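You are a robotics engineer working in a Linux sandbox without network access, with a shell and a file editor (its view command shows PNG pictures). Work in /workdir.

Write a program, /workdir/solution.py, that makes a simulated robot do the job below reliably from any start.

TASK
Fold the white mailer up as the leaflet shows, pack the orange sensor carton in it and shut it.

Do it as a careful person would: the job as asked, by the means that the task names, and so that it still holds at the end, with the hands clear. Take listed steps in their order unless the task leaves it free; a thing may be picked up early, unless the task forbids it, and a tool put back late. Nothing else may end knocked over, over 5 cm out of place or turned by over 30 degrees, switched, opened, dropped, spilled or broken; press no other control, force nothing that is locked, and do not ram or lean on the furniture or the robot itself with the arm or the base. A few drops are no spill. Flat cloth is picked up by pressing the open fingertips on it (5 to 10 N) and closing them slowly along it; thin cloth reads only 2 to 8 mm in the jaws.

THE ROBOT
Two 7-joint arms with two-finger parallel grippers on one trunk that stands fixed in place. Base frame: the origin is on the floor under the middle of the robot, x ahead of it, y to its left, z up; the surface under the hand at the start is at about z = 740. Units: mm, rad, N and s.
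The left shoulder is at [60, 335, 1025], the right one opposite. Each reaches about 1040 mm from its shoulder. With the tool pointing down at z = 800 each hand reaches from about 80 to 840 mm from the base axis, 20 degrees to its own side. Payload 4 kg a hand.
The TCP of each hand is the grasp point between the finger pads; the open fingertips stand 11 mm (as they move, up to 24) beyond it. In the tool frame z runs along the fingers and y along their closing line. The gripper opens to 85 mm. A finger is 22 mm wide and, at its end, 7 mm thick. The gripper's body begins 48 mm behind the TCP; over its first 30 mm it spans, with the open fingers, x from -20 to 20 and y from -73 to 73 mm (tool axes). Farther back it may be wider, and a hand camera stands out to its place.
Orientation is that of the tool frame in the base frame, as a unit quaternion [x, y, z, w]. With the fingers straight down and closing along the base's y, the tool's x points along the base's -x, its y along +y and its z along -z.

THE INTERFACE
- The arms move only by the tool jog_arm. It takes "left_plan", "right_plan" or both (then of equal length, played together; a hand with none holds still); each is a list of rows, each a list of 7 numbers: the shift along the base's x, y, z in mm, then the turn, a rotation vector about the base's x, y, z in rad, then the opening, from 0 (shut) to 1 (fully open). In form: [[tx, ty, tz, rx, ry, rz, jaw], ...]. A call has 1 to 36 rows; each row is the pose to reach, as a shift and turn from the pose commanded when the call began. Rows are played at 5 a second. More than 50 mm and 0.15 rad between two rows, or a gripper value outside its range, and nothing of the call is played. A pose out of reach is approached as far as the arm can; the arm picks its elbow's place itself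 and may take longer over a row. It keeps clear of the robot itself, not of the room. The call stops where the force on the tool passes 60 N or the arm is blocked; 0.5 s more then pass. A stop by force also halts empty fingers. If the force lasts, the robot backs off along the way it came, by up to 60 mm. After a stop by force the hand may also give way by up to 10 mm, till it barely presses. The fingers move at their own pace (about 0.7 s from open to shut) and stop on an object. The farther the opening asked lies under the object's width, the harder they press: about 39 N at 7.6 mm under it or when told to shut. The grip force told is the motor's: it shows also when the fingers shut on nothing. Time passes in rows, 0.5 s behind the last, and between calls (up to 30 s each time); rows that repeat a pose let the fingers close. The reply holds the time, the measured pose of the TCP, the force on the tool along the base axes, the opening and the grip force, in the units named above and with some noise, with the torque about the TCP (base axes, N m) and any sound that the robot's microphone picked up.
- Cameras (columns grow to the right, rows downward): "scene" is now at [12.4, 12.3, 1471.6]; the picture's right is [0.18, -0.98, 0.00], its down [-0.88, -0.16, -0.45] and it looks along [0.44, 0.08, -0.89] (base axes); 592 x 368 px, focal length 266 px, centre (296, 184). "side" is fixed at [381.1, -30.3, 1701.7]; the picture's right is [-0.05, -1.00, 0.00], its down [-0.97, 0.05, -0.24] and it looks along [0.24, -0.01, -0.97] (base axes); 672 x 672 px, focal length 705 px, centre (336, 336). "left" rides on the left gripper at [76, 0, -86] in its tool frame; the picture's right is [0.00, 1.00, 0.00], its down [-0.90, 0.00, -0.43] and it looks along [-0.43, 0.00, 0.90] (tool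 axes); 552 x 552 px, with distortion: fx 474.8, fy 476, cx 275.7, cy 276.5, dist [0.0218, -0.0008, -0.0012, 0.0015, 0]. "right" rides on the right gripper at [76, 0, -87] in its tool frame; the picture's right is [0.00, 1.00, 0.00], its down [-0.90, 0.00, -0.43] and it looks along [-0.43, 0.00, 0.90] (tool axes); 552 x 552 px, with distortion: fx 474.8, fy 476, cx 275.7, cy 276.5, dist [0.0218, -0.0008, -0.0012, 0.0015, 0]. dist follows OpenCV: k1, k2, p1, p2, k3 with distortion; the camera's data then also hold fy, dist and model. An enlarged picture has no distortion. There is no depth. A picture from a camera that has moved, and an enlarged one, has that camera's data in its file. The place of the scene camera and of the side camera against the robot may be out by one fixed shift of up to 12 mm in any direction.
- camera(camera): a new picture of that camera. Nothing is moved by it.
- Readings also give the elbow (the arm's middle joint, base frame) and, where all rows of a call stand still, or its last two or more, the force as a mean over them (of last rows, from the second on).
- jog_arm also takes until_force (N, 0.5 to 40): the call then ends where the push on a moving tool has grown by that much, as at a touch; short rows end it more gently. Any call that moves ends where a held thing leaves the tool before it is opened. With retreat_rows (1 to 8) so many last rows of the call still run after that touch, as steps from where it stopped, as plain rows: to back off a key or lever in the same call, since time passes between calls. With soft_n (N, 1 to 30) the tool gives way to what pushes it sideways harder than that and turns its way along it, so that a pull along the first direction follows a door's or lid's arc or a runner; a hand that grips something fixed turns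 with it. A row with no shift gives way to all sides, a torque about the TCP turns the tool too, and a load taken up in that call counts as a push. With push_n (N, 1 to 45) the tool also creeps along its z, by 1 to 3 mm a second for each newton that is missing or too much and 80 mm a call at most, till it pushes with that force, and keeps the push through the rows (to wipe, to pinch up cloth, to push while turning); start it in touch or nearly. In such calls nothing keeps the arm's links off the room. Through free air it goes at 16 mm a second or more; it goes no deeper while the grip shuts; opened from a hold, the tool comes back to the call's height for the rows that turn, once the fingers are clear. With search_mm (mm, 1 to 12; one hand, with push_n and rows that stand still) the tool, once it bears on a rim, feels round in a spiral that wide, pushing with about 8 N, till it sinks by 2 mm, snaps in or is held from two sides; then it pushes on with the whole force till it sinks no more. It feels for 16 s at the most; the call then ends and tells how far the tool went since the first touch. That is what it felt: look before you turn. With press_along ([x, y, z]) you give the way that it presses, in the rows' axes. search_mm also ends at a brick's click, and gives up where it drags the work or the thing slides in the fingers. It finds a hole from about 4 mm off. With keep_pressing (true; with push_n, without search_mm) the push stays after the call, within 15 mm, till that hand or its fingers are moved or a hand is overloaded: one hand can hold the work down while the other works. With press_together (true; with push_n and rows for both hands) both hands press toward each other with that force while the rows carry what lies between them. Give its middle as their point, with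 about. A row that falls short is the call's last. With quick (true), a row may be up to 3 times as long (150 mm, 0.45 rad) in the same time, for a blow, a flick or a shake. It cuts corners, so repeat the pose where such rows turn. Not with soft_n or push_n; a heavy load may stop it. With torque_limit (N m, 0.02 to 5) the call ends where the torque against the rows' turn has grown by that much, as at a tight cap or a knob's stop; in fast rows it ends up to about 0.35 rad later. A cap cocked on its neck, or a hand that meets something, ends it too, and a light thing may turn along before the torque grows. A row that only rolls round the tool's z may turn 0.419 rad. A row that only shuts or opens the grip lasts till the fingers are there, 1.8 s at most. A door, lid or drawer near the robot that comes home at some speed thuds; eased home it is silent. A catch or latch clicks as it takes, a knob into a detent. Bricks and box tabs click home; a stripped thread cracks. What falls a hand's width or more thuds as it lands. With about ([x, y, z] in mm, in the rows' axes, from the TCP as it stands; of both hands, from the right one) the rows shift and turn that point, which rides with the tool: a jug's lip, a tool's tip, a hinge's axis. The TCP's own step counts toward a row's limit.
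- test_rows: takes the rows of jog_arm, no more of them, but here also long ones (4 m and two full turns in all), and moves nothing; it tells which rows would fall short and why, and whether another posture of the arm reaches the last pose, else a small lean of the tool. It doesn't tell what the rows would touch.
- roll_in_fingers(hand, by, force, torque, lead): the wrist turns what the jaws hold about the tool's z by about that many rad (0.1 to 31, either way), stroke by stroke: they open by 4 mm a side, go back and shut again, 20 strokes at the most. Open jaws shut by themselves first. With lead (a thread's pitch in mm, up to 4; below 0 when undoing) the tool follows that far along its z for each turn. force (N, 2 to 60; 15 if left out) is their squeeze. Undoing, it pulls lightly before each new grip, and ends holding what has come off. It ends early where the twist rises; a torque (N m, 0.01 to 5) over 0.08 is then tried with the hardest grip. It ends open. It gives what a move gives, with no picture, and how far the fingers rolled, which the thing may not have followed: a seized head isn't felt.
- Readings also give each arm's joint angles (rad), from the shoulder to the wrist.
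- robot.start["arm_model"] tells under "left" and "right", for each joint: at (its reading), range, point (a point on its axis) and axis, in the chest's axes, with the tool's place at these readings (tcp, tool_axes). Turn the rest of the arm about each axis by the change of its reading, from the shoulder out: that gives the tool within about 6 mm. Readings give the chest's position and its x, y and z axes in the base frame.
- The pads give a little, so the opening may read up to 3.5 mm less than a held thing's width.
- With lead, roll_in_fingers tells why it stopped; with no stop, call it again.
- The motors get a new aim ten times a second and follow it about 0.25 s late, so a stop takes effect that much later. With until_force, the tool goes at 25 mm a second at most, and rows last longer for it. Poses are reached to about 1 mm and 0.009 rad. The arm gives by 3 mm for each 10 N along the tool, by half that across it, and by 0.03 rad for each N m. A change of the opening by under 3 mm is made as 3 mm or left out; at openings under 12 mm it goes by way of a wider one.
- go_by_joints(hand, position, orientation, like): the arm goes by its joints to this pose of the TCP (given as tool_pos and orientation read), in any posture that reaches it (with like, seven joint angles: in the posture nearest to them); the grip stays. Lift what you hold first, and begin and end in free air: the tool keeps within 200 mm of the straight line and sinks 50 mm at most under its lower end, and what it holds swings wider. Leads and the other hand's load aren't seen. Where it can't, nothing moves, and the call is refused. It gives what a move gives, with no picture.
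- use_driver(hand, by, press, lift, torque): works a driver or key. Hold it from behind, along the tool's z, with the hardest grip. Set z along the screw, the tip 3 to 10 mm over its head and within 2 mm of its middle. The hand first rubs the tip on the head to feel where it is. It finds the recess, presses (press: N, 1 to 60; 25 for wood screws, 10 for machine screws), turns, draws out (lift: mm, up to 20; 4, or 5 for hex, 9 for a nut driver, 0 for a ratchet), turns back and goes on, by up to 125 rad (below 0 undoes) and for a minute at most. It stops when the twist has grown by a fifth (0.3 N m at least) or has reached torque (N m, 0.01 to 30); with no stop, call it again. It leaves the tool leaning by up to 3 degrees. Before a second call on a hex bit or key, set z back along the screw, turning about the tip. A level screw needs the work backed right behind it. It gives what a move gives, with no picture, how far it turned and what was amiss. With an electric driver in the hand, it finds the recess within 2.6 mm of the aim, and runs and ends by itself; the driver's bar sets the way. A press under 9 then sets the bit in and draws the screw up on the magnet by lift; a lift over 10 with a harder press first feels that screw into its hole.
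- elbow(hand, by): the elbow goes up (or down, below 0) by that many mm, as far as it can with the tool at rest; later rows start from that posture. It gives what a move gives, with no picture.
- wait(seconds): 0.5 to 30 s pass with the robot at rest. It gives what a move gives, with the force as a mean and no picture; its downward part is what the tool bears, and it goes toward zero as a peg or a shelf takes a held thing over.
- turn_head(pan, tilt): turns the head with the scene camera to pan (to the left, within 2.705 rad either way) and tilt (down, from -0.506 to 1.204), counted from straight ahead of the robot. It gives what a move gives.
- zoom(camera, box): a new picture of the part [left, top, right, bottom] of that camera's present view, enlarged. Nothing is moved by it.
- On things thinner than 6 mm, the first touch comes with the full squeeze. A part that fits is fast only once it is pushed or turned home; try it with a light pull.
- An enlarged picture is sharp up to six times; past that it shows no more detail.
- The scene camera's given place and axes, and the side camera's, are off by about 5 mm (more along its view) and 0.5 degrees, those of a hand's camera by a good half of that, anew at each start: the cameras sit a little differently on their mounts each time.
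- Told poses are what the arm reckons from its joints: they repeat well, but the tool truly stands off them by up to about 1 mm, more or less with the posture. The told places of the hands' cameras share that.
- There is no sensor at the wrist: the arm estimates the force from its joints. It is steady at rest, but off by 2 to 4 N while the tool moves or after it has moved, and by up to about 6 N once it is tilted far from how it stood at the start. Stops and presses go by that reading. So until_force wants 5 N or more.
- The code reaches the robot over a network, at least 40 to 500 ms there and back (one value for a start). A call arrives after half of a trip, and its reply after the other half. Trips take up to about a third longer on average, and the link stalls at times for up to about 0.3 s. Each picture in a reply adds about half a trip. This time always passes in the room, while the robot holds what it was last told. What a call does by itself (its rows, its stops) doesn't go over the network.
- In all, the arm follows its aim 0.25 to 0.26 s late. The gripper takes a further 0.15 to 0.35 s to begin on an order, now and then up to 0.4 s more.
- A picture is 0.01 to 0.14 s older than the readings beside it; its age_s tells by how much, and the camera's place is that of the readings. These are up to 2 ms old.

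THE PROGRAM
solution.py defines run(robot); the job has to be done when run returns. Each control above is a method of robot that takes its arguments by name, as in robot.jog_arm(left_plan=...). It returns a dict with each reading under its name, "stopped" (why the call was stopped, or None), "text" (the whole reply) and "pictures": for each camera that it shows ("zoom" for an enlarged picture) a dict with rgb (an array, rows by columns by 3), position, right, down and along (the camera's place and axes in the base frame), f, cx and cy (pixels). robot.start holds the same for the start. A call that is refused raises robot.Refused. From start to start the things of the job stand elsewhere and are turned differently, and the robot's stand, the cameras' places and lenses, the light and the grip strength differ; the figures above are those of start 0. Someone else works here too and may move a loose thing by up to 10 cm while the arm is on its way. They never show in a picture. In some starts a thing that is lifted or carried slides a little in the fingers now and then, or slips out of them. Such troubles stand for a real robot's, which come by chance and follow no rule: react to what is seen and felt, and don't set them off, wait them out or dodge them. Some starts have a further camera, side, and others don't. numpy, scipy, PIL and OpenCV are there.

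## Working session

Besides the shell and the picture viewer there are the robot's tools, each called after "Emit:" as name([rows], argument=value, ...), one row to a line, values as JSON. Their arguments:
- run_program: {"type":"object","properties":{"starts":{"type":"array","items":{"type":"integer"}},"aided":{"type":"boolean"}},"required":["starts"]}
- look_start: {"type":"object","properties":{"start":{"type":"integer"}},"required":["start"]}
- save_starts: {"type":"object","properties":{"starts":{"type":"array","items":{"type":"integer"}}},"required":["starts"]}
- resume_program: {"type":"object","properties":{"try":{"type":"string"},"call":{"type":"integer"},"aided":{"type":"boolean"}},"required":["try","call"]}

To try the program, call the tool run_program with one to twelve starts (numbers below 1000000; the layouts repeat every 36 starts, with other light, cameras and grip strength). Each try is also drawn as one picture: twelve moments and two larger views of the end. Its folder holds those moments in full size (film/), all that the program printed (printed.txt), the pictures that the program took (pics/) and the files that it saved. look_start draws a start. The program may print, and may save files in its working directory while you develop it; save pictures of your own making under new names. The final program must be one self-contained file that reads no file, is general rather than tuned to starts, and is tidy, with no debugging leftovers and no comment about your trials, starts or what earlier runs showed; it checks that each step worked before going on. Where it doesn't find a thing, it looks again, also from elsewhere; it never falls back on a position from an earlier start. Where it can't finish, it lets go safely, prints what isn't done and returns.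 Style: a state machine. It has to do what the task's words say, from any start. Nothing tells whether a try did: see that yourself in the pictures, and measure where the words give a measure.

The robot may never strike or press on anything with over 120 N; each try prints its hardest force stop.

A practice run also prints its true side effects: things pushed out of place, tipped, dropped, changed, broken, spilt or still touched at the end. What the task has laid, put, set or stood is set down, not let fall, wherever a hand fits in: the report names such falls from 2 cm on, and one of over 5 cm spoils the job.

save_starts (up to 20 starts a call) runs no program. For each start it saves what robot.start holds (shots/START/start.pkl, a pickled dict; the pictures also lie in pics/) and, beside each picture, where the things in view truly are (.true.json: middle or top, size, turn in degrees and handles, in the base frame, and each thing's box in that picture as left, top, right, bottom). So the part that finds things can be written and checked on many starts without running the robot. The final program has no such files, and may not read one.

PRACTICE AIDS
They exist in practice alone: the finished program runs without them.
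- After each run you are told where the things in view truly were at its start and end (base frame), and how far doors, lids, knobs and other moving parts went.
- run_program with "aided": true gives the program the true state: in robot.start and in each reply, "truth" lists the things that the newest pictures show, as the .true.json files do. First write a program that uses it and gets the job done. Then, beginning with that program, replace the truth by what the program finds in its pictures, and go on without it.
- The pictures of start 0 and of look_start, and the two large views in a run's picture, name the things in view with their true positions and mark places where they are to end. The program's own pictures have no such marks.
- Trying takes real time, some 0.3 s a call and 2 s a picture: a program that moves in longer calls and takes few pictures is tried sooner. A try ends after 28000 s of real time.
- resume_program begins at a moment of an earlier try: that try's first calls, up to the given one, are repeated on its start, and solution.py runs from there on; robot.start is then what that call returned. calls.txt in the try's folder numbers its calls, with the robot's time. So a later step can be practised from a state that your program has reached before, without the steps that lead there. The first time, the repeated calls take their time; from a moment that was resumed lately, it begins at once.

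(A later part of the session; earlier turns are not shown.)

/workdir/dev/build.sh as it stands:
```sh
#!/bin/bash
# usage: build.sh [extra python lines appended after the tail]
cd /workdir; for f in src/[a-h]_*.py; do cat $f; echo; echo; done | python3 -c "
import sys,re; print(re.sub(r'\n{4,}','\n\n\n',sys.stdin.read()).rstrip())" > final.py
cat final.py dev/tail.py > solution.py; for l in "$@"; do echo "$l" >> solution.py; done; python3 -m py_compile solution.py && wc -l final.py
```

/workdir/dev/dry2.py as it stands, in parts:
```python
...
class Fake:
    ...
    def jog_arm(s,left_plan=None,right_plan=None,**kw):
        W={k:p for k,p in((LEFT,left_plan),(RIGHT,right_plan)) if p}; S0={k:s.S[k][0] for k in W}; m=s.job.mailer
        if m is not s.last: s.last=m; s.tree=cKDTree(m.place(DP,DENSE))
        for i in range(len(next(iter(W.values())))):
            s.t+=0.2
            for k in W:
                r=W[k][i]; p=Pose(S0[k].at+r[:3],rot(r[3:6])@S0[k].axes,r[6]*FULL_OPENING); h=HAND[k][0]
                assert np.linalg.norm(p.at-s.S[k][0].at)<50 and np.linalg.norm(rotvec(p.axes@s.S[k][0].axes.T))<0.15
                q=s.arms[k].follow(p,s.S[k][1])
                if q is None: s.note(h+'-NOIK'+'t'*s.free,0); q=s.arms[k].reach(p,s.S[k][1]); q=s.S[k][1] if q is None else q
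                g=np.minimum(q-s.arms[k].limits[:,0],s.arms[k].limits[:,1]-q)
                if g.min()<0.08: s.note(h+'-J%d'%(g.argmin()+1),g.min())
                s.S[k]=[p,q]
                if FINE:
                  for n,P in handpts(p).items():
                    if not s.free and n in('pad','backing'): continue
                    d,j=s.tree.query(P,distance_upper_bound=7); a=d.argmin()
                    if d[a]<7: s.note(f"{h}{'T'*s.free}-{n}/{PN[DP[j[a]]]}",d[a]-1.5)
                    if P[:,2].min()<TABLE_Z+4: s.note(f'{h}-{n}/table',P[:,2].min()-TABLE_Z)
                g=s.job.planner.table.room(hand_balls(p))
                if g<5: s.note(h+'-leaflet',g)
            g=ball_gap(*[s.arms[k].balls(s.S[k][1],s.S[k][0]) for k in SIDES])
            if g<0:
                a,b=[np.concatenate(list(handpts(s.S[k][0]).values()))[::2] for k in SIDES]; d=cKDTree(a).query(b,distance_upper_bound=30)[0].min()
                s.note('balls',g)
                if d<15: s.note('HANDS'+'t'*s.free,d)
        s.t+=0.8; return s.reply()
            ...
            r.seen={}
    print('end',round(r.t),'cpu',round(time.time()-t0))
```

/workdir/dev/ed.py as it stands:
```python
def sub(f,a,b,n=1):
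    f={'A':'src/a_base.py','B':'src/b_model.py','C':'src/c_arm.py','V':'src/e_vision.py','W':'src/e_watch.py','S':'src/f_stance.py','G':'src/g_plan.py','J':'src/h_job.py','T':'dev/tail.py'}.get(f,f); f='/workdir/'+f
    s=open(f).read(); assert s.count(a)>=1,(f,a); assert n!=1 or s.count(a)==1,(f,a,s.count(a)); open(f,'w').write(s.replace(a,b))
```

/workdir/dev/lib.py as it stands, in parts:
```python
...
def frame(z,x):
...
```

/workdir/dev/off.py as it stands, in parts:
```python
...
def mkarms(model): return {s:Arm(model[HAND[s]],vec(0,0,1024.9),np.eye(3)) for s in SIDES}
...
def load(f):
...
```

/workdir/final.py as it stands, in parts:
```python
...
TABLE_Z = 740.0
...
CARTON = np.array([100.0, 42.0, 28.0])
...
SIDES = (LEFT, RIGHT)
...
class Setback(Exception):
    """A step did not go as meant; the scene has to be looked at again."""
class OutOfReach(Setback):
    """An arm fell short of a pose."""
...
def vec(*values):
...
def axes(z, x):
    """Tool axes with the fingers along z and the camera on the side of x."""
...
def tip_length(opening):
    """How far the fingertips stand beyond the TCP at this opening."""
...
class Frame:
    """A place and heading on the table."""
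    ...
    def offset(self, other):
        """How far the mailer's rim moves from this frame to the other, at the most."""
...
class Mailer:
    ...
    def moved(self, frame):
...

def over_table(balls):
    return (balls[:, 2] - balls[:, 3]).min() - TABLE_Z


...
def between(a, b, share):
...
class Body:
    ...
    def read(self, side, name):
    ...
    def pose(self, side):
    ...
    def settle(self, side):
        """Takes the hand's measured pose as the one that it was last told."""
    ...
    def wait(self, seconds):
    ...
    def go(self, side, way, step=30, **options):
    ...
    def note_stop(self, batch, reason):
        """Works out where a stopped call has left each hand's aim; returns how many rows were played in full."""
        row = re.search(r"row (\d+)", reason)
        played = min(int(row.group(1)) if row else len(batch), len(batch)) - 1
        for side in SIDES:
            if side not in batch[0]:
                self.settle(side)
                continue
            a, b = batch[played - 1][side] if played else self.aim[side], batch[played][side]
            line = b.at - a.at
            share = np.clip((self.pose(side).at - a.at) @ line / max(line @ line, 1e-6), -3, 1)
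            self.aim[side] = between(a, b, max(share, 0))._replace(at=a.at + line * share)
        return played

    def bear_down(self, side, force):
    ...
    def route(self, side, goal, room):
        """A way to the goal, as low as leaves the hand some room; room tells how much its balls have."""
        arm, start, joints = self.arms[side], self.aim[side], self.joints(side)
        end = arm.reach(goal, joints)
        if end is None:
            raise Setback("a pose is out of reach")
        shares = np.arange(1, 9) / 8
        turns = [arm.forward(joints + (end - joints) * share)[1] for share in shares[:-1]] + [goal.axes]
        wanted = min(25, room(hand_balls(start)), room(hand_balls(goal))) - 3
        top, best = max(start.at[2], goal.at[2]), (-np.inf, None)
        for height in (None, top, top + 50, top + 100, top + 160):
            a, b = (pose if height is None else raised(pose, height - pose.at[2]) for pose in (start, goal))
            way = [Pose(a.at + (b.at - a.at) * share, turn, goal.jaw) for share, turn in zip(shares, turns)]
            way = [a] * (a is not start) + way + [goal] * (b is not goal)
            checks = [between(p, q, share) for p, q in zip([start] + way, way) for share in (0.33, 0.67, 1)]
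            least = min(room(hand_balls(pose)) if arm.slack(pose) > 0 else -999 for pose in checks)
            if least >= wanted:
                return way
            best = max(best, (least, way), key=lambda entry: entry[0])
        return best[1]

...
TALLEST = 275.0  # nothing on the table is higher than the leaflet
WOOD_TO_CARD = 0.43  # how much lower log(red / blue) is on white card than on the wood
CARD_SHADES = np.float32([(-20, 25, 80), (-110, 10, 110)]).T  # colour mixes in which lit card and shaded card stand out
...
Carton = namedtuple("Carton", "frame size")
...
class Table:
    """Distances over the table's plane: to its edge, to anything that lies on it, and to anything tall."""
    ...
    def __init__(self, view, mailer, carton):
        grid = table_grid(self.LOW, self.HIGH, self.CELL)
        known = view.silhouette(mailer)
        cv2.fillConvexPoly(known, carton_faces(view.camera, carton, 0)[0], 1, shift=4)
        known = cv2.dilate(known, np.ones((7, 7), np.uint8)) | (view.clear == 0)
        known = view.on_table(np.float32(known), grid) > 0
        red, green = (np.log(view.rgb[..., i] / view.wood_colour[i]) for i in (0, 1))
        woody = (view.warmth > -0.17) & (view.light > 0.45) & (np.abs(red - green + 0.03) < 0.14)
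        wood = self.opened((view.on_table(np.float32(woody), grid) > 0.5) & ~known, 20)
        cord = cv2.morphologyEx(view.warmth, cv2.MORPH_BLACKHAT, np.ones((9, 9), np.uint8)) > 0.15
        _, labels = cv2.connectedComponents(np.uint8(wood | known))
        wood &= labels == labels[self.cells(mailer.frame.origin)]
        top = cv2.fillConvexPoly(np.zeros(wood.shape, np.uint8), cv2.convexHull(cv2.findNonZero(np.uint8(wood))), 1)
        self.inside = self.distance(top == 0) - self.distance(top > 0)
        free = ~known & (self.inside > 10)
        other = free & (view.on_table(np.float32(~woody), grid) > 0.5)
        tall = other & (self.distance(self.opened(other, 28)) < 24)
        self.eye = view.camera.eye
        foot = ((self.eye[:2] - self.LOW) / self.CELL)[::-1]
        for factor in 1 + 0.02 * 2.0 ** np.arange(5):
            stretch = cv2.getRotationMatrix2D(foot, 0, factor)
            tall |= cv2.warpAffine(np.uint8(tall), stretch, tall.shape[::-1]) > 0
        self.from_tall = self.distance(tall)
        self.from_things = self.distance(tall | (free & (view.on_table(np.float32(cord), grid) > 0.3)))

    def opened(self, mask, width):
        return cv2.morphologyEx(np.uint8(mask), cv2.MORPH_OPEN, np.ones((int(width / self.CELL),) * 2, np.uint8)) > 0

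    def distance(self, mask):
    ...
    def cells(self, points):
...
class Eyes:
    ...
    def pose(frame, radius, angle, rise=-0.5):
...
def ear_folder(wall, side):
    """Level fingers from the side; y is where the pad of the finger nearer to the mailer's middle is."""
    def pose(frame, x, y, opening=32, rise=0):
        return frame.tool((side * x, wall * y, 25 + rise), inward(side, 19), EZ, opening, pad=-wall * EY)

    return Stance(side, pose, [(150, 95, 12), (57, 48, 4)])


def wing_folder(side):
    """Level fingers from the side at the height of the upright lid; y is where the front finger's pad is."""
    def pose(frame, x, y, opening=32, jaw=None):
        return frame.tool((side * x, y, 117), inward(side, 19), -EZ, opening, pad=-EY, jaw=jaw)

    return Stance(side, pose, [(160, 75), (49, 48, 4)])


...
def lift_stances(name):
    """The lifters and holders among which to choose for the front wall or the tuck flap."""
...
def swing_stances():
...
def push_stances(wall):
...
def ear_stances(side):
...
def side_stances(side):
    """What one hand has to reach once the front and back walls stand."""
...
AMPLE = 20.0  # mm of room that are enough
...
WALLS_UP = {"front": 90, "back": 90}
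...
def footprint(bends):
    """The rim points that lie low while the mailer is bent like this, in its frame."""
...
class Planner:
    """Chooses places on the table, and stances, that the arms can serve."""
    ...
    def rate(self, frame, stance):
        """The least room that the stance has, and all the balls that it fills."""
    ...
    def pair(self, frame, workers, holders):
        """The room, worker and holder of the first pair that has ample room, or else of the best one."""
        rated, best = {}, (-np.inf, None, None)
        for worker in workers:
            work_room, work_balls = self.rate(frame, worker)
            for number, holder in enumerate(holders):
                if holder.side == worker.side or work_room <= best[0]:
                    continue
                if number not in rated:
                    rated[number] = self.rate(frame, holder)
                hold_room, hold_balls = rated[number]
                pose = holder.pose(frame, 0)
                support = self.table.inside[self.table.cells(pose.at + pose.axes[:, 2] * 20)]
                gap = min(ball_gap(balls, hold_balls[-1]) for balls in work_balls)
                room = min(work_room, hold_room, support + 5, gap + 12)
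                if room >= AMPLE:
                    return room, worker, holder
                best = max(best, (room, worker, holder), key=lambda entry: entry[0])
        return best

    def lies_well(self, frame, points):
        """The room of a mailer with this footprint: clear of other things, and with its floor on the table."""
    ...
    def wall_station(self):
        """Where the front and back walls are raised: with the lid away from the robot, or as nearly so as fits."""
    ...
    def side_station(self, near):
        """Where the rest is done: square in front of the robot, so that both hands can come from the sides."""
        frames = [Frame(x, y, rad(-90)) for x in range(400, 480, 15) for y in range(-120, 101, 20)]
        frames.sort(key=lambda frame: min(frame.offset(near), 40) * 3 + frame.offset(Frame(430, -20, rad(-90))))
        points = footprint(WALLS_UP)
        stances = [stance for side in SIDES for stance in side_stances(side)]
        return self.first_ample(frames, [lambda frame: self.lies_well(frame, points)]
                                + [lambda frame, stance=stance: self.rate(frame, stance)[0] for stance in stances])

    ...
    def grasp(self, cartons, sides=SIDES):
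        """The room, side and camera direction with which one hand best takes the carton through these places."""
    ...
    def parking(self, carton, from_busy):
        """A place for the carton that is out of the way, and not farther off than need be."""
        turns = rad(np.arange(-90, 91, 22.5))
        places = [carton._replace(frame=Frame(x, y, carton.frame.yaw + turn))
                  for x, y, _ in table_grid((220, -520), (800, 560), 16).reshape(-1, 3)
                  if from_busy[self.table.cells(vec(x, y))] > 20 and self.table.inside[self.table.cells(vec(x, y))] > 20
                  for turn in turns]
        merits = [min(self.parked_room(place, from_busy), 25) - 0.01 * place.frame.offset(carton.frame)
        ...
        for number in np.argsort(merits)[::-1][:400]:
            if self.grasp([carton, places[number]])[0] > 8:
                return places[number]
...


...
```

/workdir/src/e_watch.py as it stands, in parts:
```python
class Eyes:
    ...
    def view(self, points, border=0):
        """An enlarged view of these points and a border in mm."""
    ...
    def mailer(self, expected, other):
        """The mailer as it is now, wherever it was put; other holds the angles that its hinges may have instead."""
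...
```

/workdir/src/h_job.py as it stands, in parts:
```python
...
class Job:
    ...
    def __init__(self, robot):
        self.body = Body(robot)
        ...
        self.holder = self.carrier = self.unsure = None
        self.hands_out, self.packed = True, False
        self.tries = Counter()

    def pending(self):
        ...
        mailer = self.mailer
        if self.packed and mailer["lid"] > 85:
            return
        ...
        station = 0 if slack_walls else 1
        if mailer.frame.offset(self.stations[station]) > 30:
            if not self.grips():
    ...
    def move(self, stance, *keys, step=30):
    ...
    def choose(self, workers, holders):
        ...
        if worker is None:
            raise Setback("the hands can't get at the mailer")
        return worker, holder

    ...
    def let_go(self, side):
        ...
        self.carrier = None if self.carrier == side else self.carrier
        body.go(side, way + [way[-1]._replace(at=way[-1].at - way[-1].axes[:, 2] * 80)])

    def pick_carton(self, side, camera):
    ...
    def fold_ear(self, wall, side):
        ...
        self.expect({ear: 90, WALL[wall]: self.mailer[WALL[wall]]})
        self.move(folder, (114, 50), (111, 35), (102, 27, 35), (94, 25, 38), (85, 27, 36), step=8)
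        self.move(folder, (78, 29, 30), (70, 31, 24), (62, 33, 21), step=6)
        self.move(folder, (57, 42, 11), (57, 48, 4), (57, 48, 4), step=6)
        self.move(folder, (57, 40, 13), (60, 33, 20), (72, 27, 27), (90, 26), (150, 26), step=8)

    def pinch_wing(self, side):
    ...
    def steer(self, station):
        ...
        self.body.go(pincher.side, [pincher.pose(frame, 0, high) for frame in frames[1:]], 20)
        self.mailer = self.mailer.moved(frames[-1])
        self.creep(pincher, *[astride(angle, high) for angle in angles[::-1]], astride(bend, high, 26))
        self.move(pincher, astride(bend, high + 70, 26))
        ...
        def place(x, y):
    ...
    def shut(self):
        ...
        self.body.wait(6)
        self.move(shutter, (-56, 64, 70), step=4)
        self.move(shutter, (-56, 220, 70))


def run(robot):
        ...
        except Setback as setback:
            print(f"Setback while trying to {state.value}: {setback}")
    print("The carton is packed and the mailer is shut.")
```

```bash
cd /workdir; ./lg.sh 054_start37 "STEER 0" 1 | head -12; ./lg.sh 054_start41 "STEER 0" 1 | head -20; grep -n "high = " solution.py; diff <(cat final.py dev/tail.py) solution.py | head
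```

```text
== 50 98 STEER 0
 51 105 L(0 -1 -1|30.0) R(0 2 0|56.0) r[27 -80 84] fr=43 @=571,-68,-149.0 t=t0
  glance err -0.0,-0.1,0.4 {} share 0.98 views 1 cpu 0.1
 53 107 L(1 -1 -1|30.0) R(1 2 4|56.0) r[28 -79 14] 
 54 109 L(1 -1 -1|30.0) R(-0 2 3|30.0) r[28 -78 15] 
 55 110 L(1 -1 -1|30.0) R(-0 5 6|24.0) r[27 -73 17] fr=46 @=574,-72,-149.0
 56 112 L(1 -1 -1|30.0) R(-2 1 12|18.8) r[27 -63 21] fr=54 @=578,-78,-149.0
 57 114 L(0 -2 -0|30.0) R(-0 2 4|13.6) r[25 -56 24] fr=66 @=579,-76,-149.0 t=t1 ['stopped in row 3 (right hand): the held thing left the tool; the commanded pose is now th
 58 115 L(0 -2 -0|30.0) R(1 3 4|8.4) r[25 -56 25] fr=77 @=576,-70,-149.0 t=t0
 59 116 L(0 -2 -1|30.0) R(1 0 4|2.8) r[25 -49 26] fr=88 @=575,-69,-149.0
 60 118 L(0 -2 -0|30.0) R(0 3 3|2.8) r[25 -50 26] fr=89 @=575,-68,-149.0
 61 119 L(0 -2 -0|30.0) R(-0 2 1|2.8) r[25 -50 37] fr=84 ba=3 li=2 @=574,-69,-149.0 t=t5
== 55 112 STEER 0
 56 119 L(0 -1 1|56.2) R(1 1 -0|29.9) l[29 -79 85] fr=43 @=434,-139,-50.0 t=t0
  glance err 0.1,-0.5,0.2 {} share 0.98 views 1 cpu 0.1
 58 121 L(1 -2 1|56.2) R(1 1 -0|29.9) l[28 -78 14] 
 59 123 L(-1 -1 -1|29.9) R(1 1 -0|29.9) l[28 -79 14] 
 60 124 L(2 -0 2|24.1) R(0 2 -0|29.9) l[27 -72 16] fr=50 @=437,-137,-50.0
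 61 126 L(-2 -1 9|15.1) R(0 2 -1|29.9) l[29 -67 20] fr=67 @=435,-141,-50.0
 62 127 L(-0 0 2|8.6) R(0 2 -1|29.9) l[28 -56 19] fr=79 @=437,-139,-50.0 ['stopped in row 3 (left hand): the held thing left the tool; the commanded pose is now the
 63 128 L(0 0 2|8.6) R(0 2 -1|29.9) l[29 -56 19] 
 64 130 L(1 -1 2|2.9) R(0 2 -1|29.9) l[29 -51 19] fr=89 @=436,-140,-50.0
 65 131 L(1 -1 2|2.9) R(0 2 -1|29.9) l[29 -51 19] 
 66 132 L(1 -1 2|2.9) R(0 2 -1|29.9) l[29 -51 24] fr=87 ba=2 t=t3
 67 139 L(1 -2 1|2.9) R(0 2 -1|29.9) l[-161 -4 25] ba=3 @=386,-21,-120.0
 68 140 L(1 -1 1|8.6) R(0 2 -1|29.9) l[28 -56 24] fr=76 @=387,-21,-120.0
 69 142 L(1 -0 1|17.3) R(1 2 -0|29.9) l[28 -64 24] fr=62 ba=2 @=388,-21,-120.0
 70 143 L(1 1 1|24.1) R(1 2 -0|29.9) l[28 -72 24] fr=52 @=386,-21,-120.0 t=t1 ba=0
 71 144 L(0 -1 1|29.9) R(1 2 -0|29.9) l[28 -78 24] fr=49 t=t0
 72 146 L(1 0 0|56.2) R(1 2 -0|29.9) l[28 -78 24] 
 73 147 L(1 -1 -1|56.2) R(1 2 -0|29.9) l[28 -78 95] 
== 73 147 WITHDRAW
309:        low, high = self.limits.T
718:    low, high = BEND_RANGES[name if name in BEND_RANGES else name[0]]
881:        high = np.clip(pixels.max(0) + border, low + 30, self.wide.size)
1693:        high = self.body.pose(pincher.side).at[2] - pincher.pose(frames[0], 0, 0).at[2] + 1
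1771:        high = np.interp(roll(self.mailer, side), (82, 110), (76, 63))
```

```bash
cd /workdir; grep -h -o "'stopped in row[^']*'" runs/054_start*/log.txt | sed -E 's/row [0-9]+//; s/(left|right) hand//' | sort | uniq -c; grep -r -h -o "the commanded pose is now[^\"]\{0,200\}" runs/0[34]*/printed.txt runs/054*/calls.txt data/*.txt o1.txt o2.txt 2>/dev/null | cut -c1-200| sort | uniq -c | sort -rn | head -5; head -c 600 runs/054_start37/calls.txt; sed -n 55,62p runs/054_start37/calls.txt | cut -c1-400
```

```text
      1 'stopped in  (): the force on the tool passed its limit at 60 N (the readings are from after the '
      1 'stopped in  (): the force on the tool passed its limit at 60 N (the readings are from after the'
     67 'stopped in  (): the held thing left the tool; the commanded pose is now the measured one'
    156 the commanded pose is now the measured one']
1 5.2 s jog_arm
2 6.5 s jog_arm
3 7.8 s turn_head
4 8.2 s camera
5 8.7 s zoom
6 9.7 s zoom
7 10.4 s zoom
8 10.9 s zoom
9 12.4 s zoom
10 16.7 s jog_arm
11 17.0 s camera
12 21.2 s jog_arm
13 21.6 s camera
14 25.9 s jog_arm
15 26.2 s camera
16 30.7 s jog_arm
17 31.0 s zoom
18 31.8 s zoom
19 33.5 s zoom
20 37.1 s zoom
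21 37.7 s zoom
22 44.8 s jog_arm
23 45.1 s camera
24 48.4 s jog_arm
25 50.1 s jog_arm
26 51.9 s jog_arm
27 57.7 s jog_arm
28 58.0 s zoom
29 58.7 s zoom
30 65.2 s jog_arm
31 66.4 s jog_arm
32 66.7 s zoom
33 68.6 s jog_arm
34 70.0 s jog_arm
35 70.4 s zoom
36 74.7 s jog_arm
37 76.2 s jo55 110.2 s jog_arm
56 111.9 s jog_arm
57 113.7 s jog_arm
58 114.7 s jog_arm
59 116.4 s jog_arm
60 117.7 s jog_arm
61 118.6 s jog_arm
62 123.5 s jog_arm
```

```bash
cd /workdir; for s in 38 39 41 42 49 55 58 69 70 71; do for k in "RAISE_SIDE 1" "RAISE_SIDE -1"; do ./lg.sh 054_start$s "$k" 1 | grep -E "[lr]\[-?(8[5-9]|9[0-3]) -1[0-9] (7[5-9]|8[0-3])\]" -B1 | cut -c1-130| tr '\n' ' ' | sed -E 's/ +/ /g' | cut -c1-230; echo; done; done
```

```text
 213 518 L(-3 5 28|0.0) R(-1 -4 0|2.9) r[149 -16 21] Ro=7 Rr=10 Ri=74 214 522 L(-5 3 30|0.0) R(1 -2 -10|2.9) r[89 -15 80] m0.15/J7 Lo=3 Ro=89 Rr=-2 @=434,-42,-91.0 t=t2 Ri=0 

 239 580 L(0 3 3|2.9) R(-5 -4 28|0.0) l[-149 -15 22] Lo=7 Lr=10 Li=72 240 585 L(0 3 -9|3.2) R(-3 -2 28|0.0) l[-90 -15 80] Lo=88 Lr=-2 Li=3 @=434,-40,-91.0 t=t2 

 215 475 L(-6 7 28|0.0) R(3 -4 1|2.9) r[150 -14 23] Ro=7 Rr=10 Ri=73 216 479 L(-6 5 29|0.0) R(3 -3 -10|3.2) r[90 -15 81] Lo=2 Ro=88 Rr=-2 Ri=2 @=434,-64,-89.0 t=t2 

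 241 531 L(-2 6 0|2.9) R(-1 -4 28|0.0) l[-149 -15 22] Lo=9 Lr=10 Li=72 242 535 L(-1 3 -10|2.9) R(-1 -4 29|0.0) l[-90 -15 81] Lo=88 Lr=-2 Li=2 @=434,-62,-89.0 t=t2 

 246 586 L(-3 4 27|0.0) R(-1 -4 1|3.2) r[149 -15 22] Ro=7 Rr=10 Ri=74 @=433,-1,-89.0 247 590 L(-4 2 29|0.0) R(1 -4 -11|3.2) r[89 -14 81] Lo=2 Ro=88 Rr=-2 Ri=3 @=434,-2,-89.0 t=t2 

 272 645 L(1 5 1|3.2) R(-5 -7 29|0.0) l[-150 -15 21] Lo=8 Lr=10 Li=73 273 649 L(2 2 -9|2.9) R(-4 -3 29|0.0) l[-89 -15 81] m0.13/J7 Lo=90 Lr=-2 @=435,1,-89.0 t=t2 Li=0 

 228 521 L(-4 4 28|0.0) R(1 -4 0|2.6) r[149 -15 22] Ro=7 Rr=10 Ri=73 229 525 L(-3 2 29|0.0) R(2 -0 -12|3.3) r[89 -15 82] m0.09/J7 Lo=3 Ro=88 Rr=-2 Ri=2 @=408,0,-90.0 t=t2 

 255 585 L(1 5 -0|3.3) R(-3 -4 27|0.0) l[-151 -15 22] Lo=6 Lr=10 Li=75 256 590 L(2 2 -11|2.6) R(-3 -2 28|0.0) l[-88 -15 81] Lo=90 Lr=-2 @=409,1,-90.0 t=t2 Li=0 

 215 502 L(-4 5 27|0.0) R(-0 -4 0|3.3) r[150 -15 22] Ro=7 Rr=10 Ri=73 216 506 L(-5 4 27|0.0) R(2 -4 -11|3.3) r[89 -15 80] m0.17/J7 Lo=2 Ro=89 Rr=-2 Ri=2 @=431,39,-90.0 t=t2 

 241 561 L(-0 4 1|3.3) R(-6 -5 28|0.0) l[-149 -15 23] Lo=7 Lr=10 Li=74 242 565 L(2 2 -10|2.6) R(-5 -3 29|0.0) l[-88 -15 81] m0.13/J7 Lo=90 Lr=-2 @=433,40,-90.0 t=t2 Li=0 

 224 481 L(-2 4 28|0.0) R(1 -3 -0|2.8) r[149 -15 22] Ro=5 Rr=9 Ri=76 225 486 L(-2 3 30|0.0) R(2 -3 -12|2.8) r[89 -15 81] Ro=88 Rr=-2 Ri=3 @=400,0,-91.0 t=t1 

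 251 542 L(0 6 1|3.2) R(-2 -6 27|0.0) l[-151 -15 21] Lo=6 Lr=10 Li=75 252 546 L(-1 2 -11|3.2) R(-2 -4 30|0.0) l[-89 -15 81] Lo=90 Lr=-2 @=401,0,-91.0 t=t2 Li=0 

 228 539 L(-5 5 27|0.0) R(1 -5 -1|2.7) r[150 -16 22] Ro=7 Rr=10 Ri=73 229 543 L(-4 4 30|0.0) R(-0 -2 -12|2.7) r[90 -15 81] Lo=2 Ro=89 Rr=-2 Ri=2 @=434,-22,-90.0 t=t2 

 254 597 L(-1 5 -1|2.7) R(-3 -6 29|0.0) l[-150 -15 22] Lo=6 Lr=10 Li=75 255 602 L(2 3 -14|3.0) R(-2 -4 31|0.0) l[-89 -15 80] m0.19/J7 Lo=89 Lr=-2 Li=2 @=434,-21,-90.0 t=t1 

 226 508 L(-4 5 28|0.0) R(1 -5 2|3.1) r[150 -14 22] Ro=7 Rr=10 Ri=74 227 512 L(-6 5 30|0.0) R(2 -2 -11|2.9) r[89 -14 81] m0.13/J7 Lo=3 Ro=90 Rr=-2 @=431,-22,-91.0 t=t2 Ri=0 

 252 561 L(0 5 1|2.9) R(-2 -4 28|0.0) l[-149 -15 22] Lo=7 Lr=9 Li=74 253 565 L(2 2 -9|3.1) R(-3 -4 28|0.0) l[-89 -15 81] Lo=88 Lr=-2 Li=2 @=432,-20,-90.0 t=t2 

 228 522 L(-3 4 28|0.0) R(0 -4 -0|2.9) r[150 -15 22] Ro=8 Rr=10 Ri=72 229 527 L(-3 2 28|0.0) R(2 -1 -10|3.2) r[89 -14 81] Lo=3 Ro=89 Rr=-2 @=418,19,-90.0 t=t2 Ri=0 

 254 578 L(0 3 1|2.9) R(-4 -6 29|0.0) l[-149 -15 21] Lo=7 Lr=10 Li=73 255 582 L(2 2 -11|2.9) R(-4 -4 29|0.0) l[-88 -15 81] m0.14/J7 Lo=89 Lr=-2 @=420,21,-90.0 t=t2 Li=0 

 227 526 L(-2 3 28|0.0) R(-1 -3 3|2.9) r[150 -15 22] Ro=7 Rr=8 Ri=75 228 530 L(-1 2 28|0.0) R(0 -1 -7|2.9) r[89 -15 81] Lo=2 Ro=89 Rr=-2 @=431,-22,-90.0 t=t2 Ri=0 

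 253 584 L(-1 3 3|2.9) R(-2 -2 28|0.0) l[-149 -15 22] Lo=6 Lr=10 Li=75 254 589 L(2 2 -10|2.9) R(-2 -3 30|0.0) l[-90 -15 81] Lo=89 Lr=-2 Li=3 @=431,-21,-90.0 t=t2 
```

```bash
cd /workdir; cat > /tmp/e.py <<'E'
exec(open('dev/ed.py').read())
sub('C','''        """Works out where a stopped call has left each hand's aim; returns how many rows were played in full."""
        row = re.search(r"row (\\d+)", reason)
        played = min(int(row.group(1)) if row else len(batch), len(batch)) - 1
        for side in SIDES:
            if side not in batch[0]:
                self.settle(side)
                continue
            a, b = batch[played - 1][side] if played else self.aim[side], batch[played][side]
            line = b.at - a.at
            share = np.clip((self.pose(side).at - a.at) @ line / max(line @ line, 1e-6), -3, 1)
            self.aim[side] = between(a, b, max(share, 0))._replace(at=a.at + line * share)
        return played
''','''        """A stop leaves both hands aiming at where they are; returns how many rows were played in full."""
        row = re.search(r"row (\\d+)", reason)
        played = min(int(row.group(1)) if row else len(batch), len(batch)) - 1
        self.aim.update(batch[played])
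        for side in SIDES:
            self.settle(side)
        return played
''')
sub('C','''raise Setback("a pose is out of reach")''','''raise OutOfReach("a pose is out of reach")''')
sub('C','''def over_table(balls):''','''def fingertips(pose):
    return pose.at + vec(*[(0, s * (pose.jaw / 2 + 4), tip_length(pose.jaw)) for s in SIDES]) @ pose.axes.T


def over_table(balls):''')
sub('G','''                pose = holder.pose(frame, 0)
                support = self.table.inside[self.table.cells(pose.at + pose.axes[:, 2] * 20)]
''','''                support = self.table.inside[self.table.cells(fingertips(holder.pose(frame, 0)))].min()
''')
sub('G','support + 5, gap + 12','2 * support - 10, gap + 12')
sub('G','''if self.grasp([carton, places[number]])[0] > 8:''','''if self.grasp([places[number]])[0] > AMPLE and self.grasp([carton, places[number]])[0] > 8:''')
sub('V','''        top = cv2.fillConvexPoly(np.zeros(wood.shape, np.uint8), cv2.convexHull(cv2.findNonZero(np.uint8(wood))), 1)
        self.inside = self.distance(top == 0) - self.distance(top > 0)
''','''        slab = cv2.fillConvexPoly(np.zeros(wood.shape, np.uint8), cv2.convexHull(cv2.findNonZero(np.uint8(wood))), 1)
        self.eye = view.camera.eye
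        top = (slab > 0) & self.stretched(slab, 1 + SLAB_THICKNESS / (self.eye[2] - TABLE_Z))
        self.inside = self.distance(~top) - self.distance(top)
''')
sub('V','''        self.eye = view.camera.eye
        foot = ((self.eye[:2] - self.LOW) / self.CELL)[::-1]
        for factor in 1 + 0.02 * 2.0 ** np.arange(5):
            stretch = cv2.getRotationMatrix2D(foot, 0, factor)
            tall |= cv2.warpAffine(np.uint8(tall), stretch, tall.shape[::-1]) > 0
''','''        for factor in 1 + 0.02 * 2.0 ** np.arange(5):
            tall |= self.stretched(tall, factor)
''')
sub('V','''    def opened(self, mask, width):''','''    def stretched(self, mask, factor):
        """The mask, drawn out away from the camera."""
        stretch = cv2.getRotationMatrix2D(((self.eye[:2] - self.LOW) / self.CELL)[::-1], 0, factor)
        return cv2.warpAffine(np.uint8(mask), stretch, mask.shape[::-1]) > 0

    def opened(self, mask, width):''')
sub('V','''WOOD_TO_CARD =''','''SLAB_THICKNESS = 40.0  # the table's near sides look like its top
WOOD_TO_CARD =''')
sub('J','''        self.hands_out, self.packed = True, False
''','''        self.hands_out, self.cramped, self.packed, self.lid_home = True, False, False, False
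''')
sub('J','if self.packed and mailer["lid"] > 85:','if self.lid_home and mailer["lid"] > 85:')
sub('J','self.stations[station]) > 30:','self.stations[station]) > (8 if self.cramped else 30):')
sub('J','''raise Setback("the hands can't get at the mailer")''','''raise OutOfReach("the hands can't get at the mailer")''')
sub('J','''        self.mailer = self.mailer.moved(frames[-1])
''','''        self.mailer, self.cramped = self.mailer.moved(frames[-1]), False
''')
sub('J','''            print(f"Setback while trying to {state.value}: {setback}")
''','''            print(f"Setback while trying to {state.value}: {setback}")
            job.cramped |= isinstance(setback, OutOfReach) and not job.packed
''')
sub('J','''        body.go(side, way + [way[-1]._replace(at=way[-1].at - way[-1].axes[:, 2] * 80)])
''','''        with suppress(OutOfReach):  # as far back as the arm goes
            body.go(side, way + [way[-1]._replace(at=way[-1].at - way[-1].axes[:, 2] * 80)])
''')
sub('J','''        self.move(folder, (114, 50), (111, 35), (102, 27, 35), (94, 25, 38), (85, 27, 36), step=8)
        self.move(folder, (78, 29, 30), (70, 31, 24), (62, 33, 21), step=6)
        self.move(folder, (57, 42, 11), (57, 48, 4), (57, 48, 4), step=6)
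        self.move(folder, (57, 40, 13), (60, 33, 20), (72, 27, 27), (90, 26), (150, 26), step=8)
''','''        self.move(folder, (114, 50), (111, 35), (102, 27, 35, 1), (94, 25, 38, 3), (85, 27, 36, 4), step=8)
        self.move(folder, (78, 29, 30, 4), (70, 31, 24, 4), (62, 33, 21, 4), step=6)
        self.move(folder, (57, 42, 11, 4), *[(57, 48, 4, 4)] * 2, step=6)
        self.move(folder, (57, 40, 13, 4), (60, 33, 20, 4), (72, 27, 27, 4), (90, 26), (150, 26), step=8)
''')
sub('J','''        self.move(shutter, (-56, 64, 70), step=4)
        self.move(shutter, (-56, 220, 70))
''','''        self.move(shutter, (-56, 64, 70), (-56, 85, 70), *[(-30, 85, 0)] * 3, (-30, 66, 0), step=8)
        self.move(shutter, (-30, 53, 0), step=3)
        self.body.wait(6)
        self.lid_home = fingertips(self.body.pose(shutter.side))[:, 2].max() < TABLE_Z + 59
        self.move(shutter, (-30, 66, 0), step=4)
        self.move(shutter, (-30, 220, 0))
        if not self.lid_home:
            raise Setback("the lid did not go all the way down")
''')
E
python3 /tmp/e.py; grep -n "maps.pkl" *.py dev/*.py; cat t3.py | head -30
```

```text
t3.py:13:tile(ims,6); pickle.dump(out,open('data/maps.pkl','wb'))
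t4.py:3:maps=pickle.load(open('data/maps.pkl','rb'))
t8.py:3:maps=pickle.load(open('data/maps.pkl','rb')); ims=[]
dev/dry2.py:61:maps=pickle.load(open('/workdir/data/maps.pkl','rb')); FINE=sys.argv[1]=='fine'
exec(open('dev/off.py').read())
ims=[]; out={}
for s in range(36):
    st,v=start_view(s,True); T=truth(s); m=T['white mailer']; c=T['orange sensor carton']
    m=Mailer(Frame(*m['centre'][:2],rad(m['yaw']))); C=Carton(Frame(*c['centre'][:2],rad(c['yaw'])),CARTON)
    # align camera on the true blank
    told=v.camera
    try: fix,_,sh=fit_rims([v],lambda p:(m,[Camera(told.picture,p)]),np.r_[[10]*3,[.01]*3],(24,16,12,8,5,4))
    except Setback: fix=np.zeros(6)
    v.camera=Camera(told.picture,fix); 
    t=Table(v,m,C); out[s]=(m.frame.place,C.frame.place,{k:x for k,x in t.__dict__.items()})
    im=mapim(v,t,[(Mailer(Frame(430,0,rad(-90))).faces()[::2],(0,255,255))]); cv2.putText(im,str(s),(3,215),0,.6,(255,255,0),2); ims.append(im)
tile(ims,6); pickle.dump(out,open('data/maps.pkl','wb'))
```

```bash
cd /workdir; export OMP_NUM_THREADS=1; python3 t3.py && dev/build.sh && (python3 dev/dry2.py coarse $(seq 0 2 35) > o1.txt 2>&1 & python3 dev/dry2.py coarse $(seq 1 2 35) > o2.txt 2>&1; wait); cat o1.txt o2.txt | grep -E "^---|SETBACK|GIVE|NOIK|HANDS|Error|leaflet" | cut -c1-150 | tr '\n' ' ' | sed 's/--- /\n/g'
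```

```text
1879 final.py

0 {} 
2 {} 
4 {} 
6 {} 
8 {} 
10 {} 
12 {} 
14 {} 
16 {} 
18 {} 
20 {} 
22 {} 
24 {} 
26 {} 
28 {} 
30 {} 
32 {} 
34 {} 
1 {} 
3 {} 
5 {} 152 LIFT('tuck',) balls:-15.2 HANDS:3.1 
7 {} 
9 {} 
11 {} 
13 {} 
15 {} 41 PARK() l-leaflet:-6.0 661 PACK() l-leaflet:-0.4 
17 {} 
19 {} 399 FOLD_EARS(-1,) l-leaflet:-29.2 793 BEND_FLAPS() l-leaflet:-5.4 
21 {} 
23 {} 
25 {} 
27 {} 
29 {} 
31 {} 
33 {} 152 LIFT('tuck',) balls:-15.2 HANDS:3.1 
35 {} 
```

View /workdir/pics/v.png

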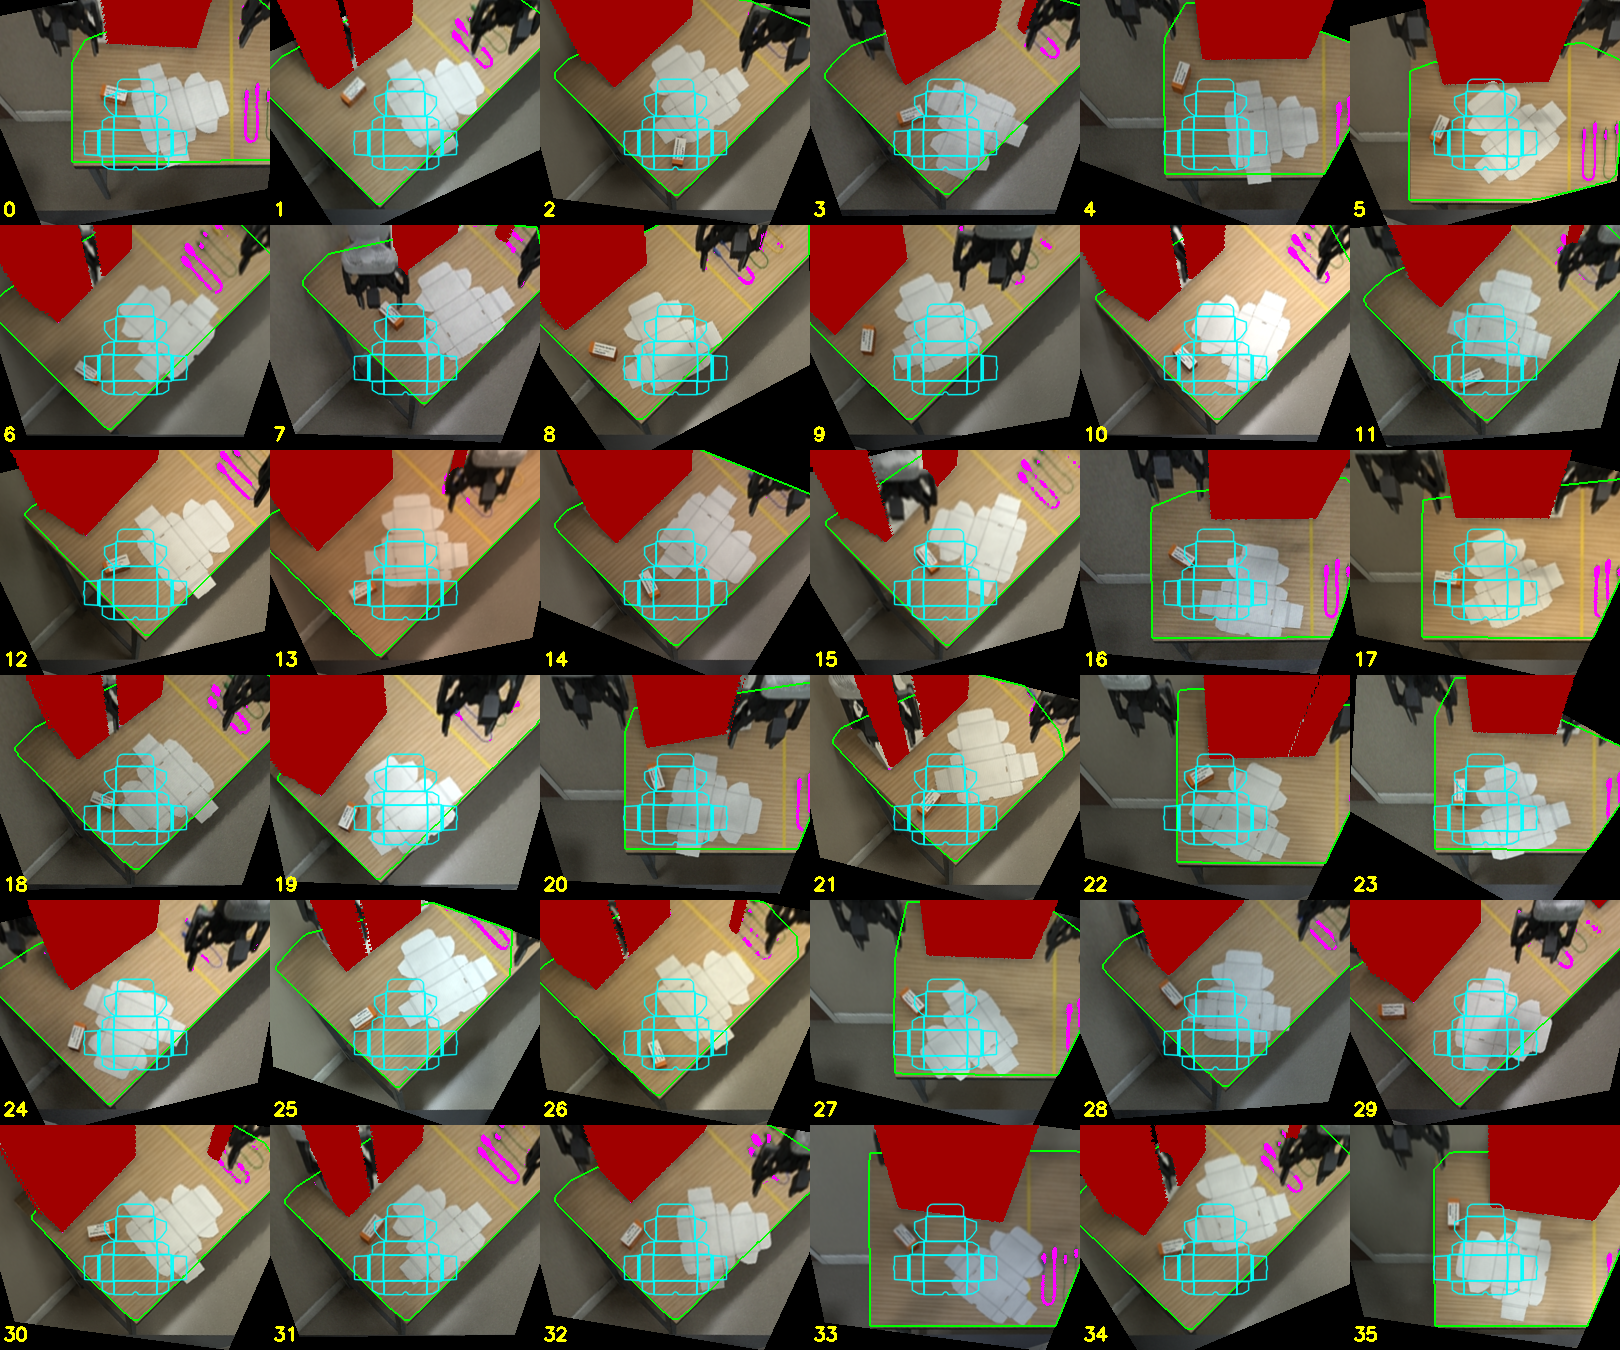

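```bash
cd /workdir; export OMP_NUM_THREADS=1; sed -i "s/if g<5: s.note(h+'-leaflet',g)/if g<5: s.note(h+'-leaflet'+'t'*s.free,g); DBG and print(h,s.free,round(g),p.at,p.axes[:,2])/; s/^maps=pickle/DBG=os.environ.get('DBG')\nmaps=pickle/; s/^    print('end'/    print('stations',[f.place for f in j.stations]);print('end'/" dev/dry2.py; DBG=1 python3 dev/dry2.py coarse 19 15 5
```

```text
--- 19 {}
l True -8 [517.   193.16 802.98] [-0.   -0.95 -0.33]
l False -12 [517.   193.16 787.98] [-0.   -0.95 -0.33]
l False -17 [517.   193.16 772.98] [-0.   -0.95 -0.33]
l False -20 [522.   174.72 772.82] [-0.   -0.95 -0.33]
l False -29 [527.   156.28 772.67] [-0.   -0.95 -0.33]
l False -13 [511.   156.28 772.67] [-0.   -0.95 -0.33]
l False -4 [503.5  156.28 772.67] [-0.   -0.95 -0.33]
l False 4 [496.   156.28 772.67] [-0.   -0.95 -0.33]
399 FOLD_EARS(-1,) l-leaflett:-7.6 l-leaflet:-29.2
679 LOCK_SIDE(-1,) balls:-54.6
l True 2 [496.25 199.57 864.6 ] [ 0.   -0.95 -0.33]
l True -1 [501.12 200.92 864.63] [ 0.   -0.95 -0.33]
l True -5 [506.   202.28 864.67] [-0.   -0.95 -0.33]
l False -5 [506.   184.28 864.67] [-0.   -0.95 -0.33]
793 BEND_FLAPS() l-leaflett:-5.4 l-leaflet:-5.4
stations [array([415.  ,  20.  ,  -1.57]), array([400.  ,  40.  ,  -1.57])]
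end 852 cpu 12
--- 15 {}
l True -6 [712.5  152.5  847.26] [ 0. -0. -1.]
l True -4 [693.   169.   860.11] [ 0. -0. -1.]
l True 2 [673.5  185.5  872.96] [ 0. -0. -1.]
41 PARK() l-leaflett:-6.0
l True 2 [693.   169.   871.49] [ 0.04  0.05 -1.  ]
l True 0 [712.5  152.5  859.45] [ 0.02  0.03 -1.  ]
661 PACK() l-leaflett:-0.4
stations [array([430.  , -40.  ,  -1.57]), array([430.  , -40.  ,  -1.57])]
end 773 cpu 11
--- 5 {}
152 LIFT('tuck',) balls:-15.2 HANDS:3.1
355 FOLD_EARS(1,) r-J7:0.0
600 LOCK_SIDE(1,) balls:-55.5
stations [array([385.  , -20.  ,  -2.09]), array([430.  , -20.  ,  -1.57])]
end 859 cpu 14
```

```bash
cd /workdir; export OMP_NUM_THREADS=1; cat > /tmp/e.py <<'E'
exec(open('dev/ed.py').read())
sub('S','[(150, 95, 12), (57, 48, 4)]','[(150, 96, 12), (114, 96), (57, 48, 4)]')
sub('S','[(160, 75), (49, 48, 4)]','[(160, 75), (106, 75), (49, 48, 4)]')
sub('G','''        frames = [Frame(x, y, rad(-90)) for x in range(400, 480, 15) for y in range(-120, 101, 20)]
        frames.sort(key=lambda frame: min(frame.offset(near), 40) * 3 + frame.offset(Frame(430, -20, rad(-90))))
''','''        frames = [Frame(x, y, rad(turn - 90))
                  for x in range(400, 480, 15) for y in range(-120, 101, 20) for turn in (0, -8, 8)]
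        frames.sort(key=lambda frame: (abs(deg(frame.yaw) + 90) > 1,
                                       min(frame.offset(near), 40) * 3 + frame.offset(Frame(430, -20, rad(-90)))))
''')
E
python3 /tmp/e.py; cat > t9.py <<'E'
exec(open('dev/off.py').read())
import sys
maps=pickle.load(open('data/maps.pkl','rb'))
for s in map(int,sys.argv[1:]):
    st=pickle.load(open(f'shots/{s}/start.pkl','rb')); mp,cp,td=maps[s]; t=Table.__new__(Table); t.__dict__.update(td)
    P=Planner(mkarms(st['arm_model']),t); t0=time.process_time(); a=P.wall_station(); t1=time.process_time(); b=P.side_station(a); t2=time.process_time()
    choices = [swing_stances(), push_stances(1), push_stances(-1), lift_stances("tuck"), lift_stances("front")]
    R=lambda v:np.round(v).astype(int).tolist()
    C=Carton(Frame(*cp),CARTON)
    print(s,R([*a.place[:2],deg(a.yaw)+90]),R([P.lies_well(a,np.r_[footprint({}), [(x, 280, 0) for x in (-30, 0, 30)]])]+[P.pair(a,*c)[0] for c in choices]),R([*b.place[:2],deg(b.yaw)+90]),R([P.lies_well(b,footprint(WALLS_UP)),min(P.rate(b,x)[0] for k in SIDES for x in side_stances(k))]),
      [(round(r[0]),'floor' if r[2].keys[0][0]==90 else 'flap') for r in (P.pair(b,*ear_stances(k)) for k in SIDES)],'grasp',R(cp[:2]),R(P.grasp([C])[0]),'cpu %.0f %.0f'%(t1-t0,t2-t1),flush=True)
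E
python3 t9.py $(seq 0 17) > o1.txt & python3 t9.py $(seq 18 35) > o2.txt; wait; cat o1.txt o2.txt | tr -d "',"
```

```text
0 [430 -40 0] [44 26 32 60 22 51] [430 -40 0] [44 23] [(56 flap) (59 flap)] grasp [610 83] 40 cpu 0 0
1 [415 20 0] [34 48 25 52 28 51] [415 20 0] [34 23] [(56 floor) (52 flap)] grasp [616 205] 40 cpu 2 0
2 [430 -40 0] [54 45 32 31 23 51] [430 -40 0] [54 23] [(56 floor) (59 flap)] grasp [385 -15] 40 cpu 1 0
3 [430 -60 0] [37 38 36 23 21 51] [430 -60 0] [37 24] [(54 floor) (61 flap)] grasp [526 137] 40 cpu 2 0
4 [400 -20 0] [64 45 34 45 24 51] [415 -20 0] [80 23] [(52 flap) (52 flap)] grasp [677 131] 40 cpu 3 0
5 [385 -20 -30] [28 53 84 76 21 43] [430 -20 0] [162 21] [(56 flap) (58 flap)] grasp [469 178] 40 cpu 12 0
6 [415 20 0] [34 47 25 52 30 51] [415 20 0] [34 23] [(56 floor) (52 flap)] grasp [400 185] 40 cpu 2 0
7 [430 -60 -30] [37 24 24 24 44 43] [460 -40 0] [29 42] [(64 floor) (68 floor)] grasp [625 54] 40 cpu 6 1
8 [415 100 -15] [31 44 29 96 39 20] [430 80 0] [31 25] [(35 floor) (53 flap)] grasp [485 282] 40 cpu 7 2
9 [430 80 -15] [29 43 27 102 22 20] [475 20 8] [29 23] [(26 floor) (58 flap)] grasp [529 302] 40 cpu 5 2
10 [430 -40 0] [51 41 32 31 22 51] [430 -40 0] [51 23] [(56 floor) (41 flap)] grasp [461 119] 40 cpu 1 0
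11 [430 -40 0] [54 45 32 31 23 51] [430 -40 0] [54 23] [(56 floor) (59 flap)] grasp [377 59] 40 cpu 1 0
12 [430 -20 15] [26 41 41 41 25 28] [430 -20 0] [31 21] [(56 floor) (58 floor)] grasp [528 74] 40 cpu 3 0
13 [415 20 0] [40 48 25 52 27 51] [415 20 0] [40 23] [(56 floor) (52 flap)] grasp [431 167] 40 cpu 2 0
14 [430 -40 0] [51 45 32 31 22 51] [430 -40 0] [51 23] [(56 floor) (59 flap)] grasp [450 100] 40 cpu 1 0
15 [430 -40 0] [54 45 32 31 28 51] [430 -40 0] [54 23] [(56 floor) (46 flap)] grasp [551 68] 40 cpu 1 0
16 [430 -20 15] [22 54 44 80 22 28] [430 -20 0] [148 21] [(56 flap) (58 flap)] grasp [562 128] 40 cpu 4 0
17 [370 -20 0] [81 32 32 32 27 51] [430 -20 0] [144 21] [(56 flap) (58 flap)] grasp [473 145] 40 cpu 8 0
18 [430 -40 0] [51 45 32 31 22 51] [430 -40 0] [51 23] [(56 floor) (59 flap)] grasp [481 122] 40 cpu 1 0
19 [415 20 0] [31 49 25 52 28 51] [415 60 8] [62 13] [(13 floor) (34 flap)] grasp [426 220] 40 cpu 2 4
20 [385 -40 0] [48 40 36 40 22 51] [415 -40 0] [80 22] [(49 flap) (53 flap)] grasp [577 75] 40 cpu 6 0
21 [430 -40 -15] [48 35 35 35 33 20] [430 -20 0] [46 21] [(56 floor) (58 floor)] grasp [477 64] 40 cpu 4 0
22 [430 0 30] [20 56 70 96 44 29] [430 -20 0] [108 21] [(56 flap) (58 floor)] grasp [579 60] 40 cpu 12 0
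23 [415 -20 0] [76 49 25 52 25 51] [415 -20 0] [80 23] [(52 flap) (52 flap)] grasp [514 99] 40 cpu 1 0
24 [415 20 0] [34 49 25 52 28 51] [415 20 0] [34 23] [(56 floor) (52 flap)] grasp [444 228] 40 cpu 2 0
25 [430 0 -15] [26 57 47 68 33 20] [430 0 0] [29 21] [(57 floor) (57 floor)] grasp [518 163] 40 cpu 3 0
26 [415 20 0] [31 47 25 52 29 51] [415 20 0] [31 23] [(56 floor) (52 flap)] grasp [374 71] 40 cpu 2 0
27 [415 -20 0] [80 49 25 52 27 51] [415 -20 0] [80 23] [(52 flap) (52 flap)] grasp [580 130] 40 cpu 1 0
28 [430 -20 15] [40 41 41 41 33 28] [430 -20 0] [42 21] [(56 floor) (58 floor)] grasp [611 171] 40 cpu 3 0
29 [415 20 0] [34 49 25 52 27 51] [415 20 0] [34 23] [(46 floor) (52 flap)] grasp [542 365] 40 cpu 2 0
30 [430 -40 0] [51 45 32 31 22 51] [430 -40 0] [51 22] [(27 floor) (59 flap)] grasp [562 132] 40 cpu 1 0
31 [430 -40 0] [54 45 32 31 28 51] [430 -40 0] [54 22] [(56 floor) (59 flap)] grasp [573 131] 40 cpu 1 0
32 [430 -40 0] [54 45 32 31 22 51] [430 -40 0] [54 23] [(56 floor) (59 flap)] grasp [549 165] 40 cpu 1 0
33 [370 -20 30] [30 53 86 89 21 29] [430 -20 0] [136 21] [(56 flap) (22 flap)] grasp [536 152] 40 cpu 26 0
34 [415 20 0] [37 48 25 52 29 51] [415 20 0] [37 23] [(23 floor) (52 flap)] grasp [499 172] 40 cpu 2 0
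35 [430 20 15] [30 56 50 62 33 28] [430 -20 0] [158 21] [(56 flap) (56 flap)] grasp [630 122] 40 cpu 3 0
```

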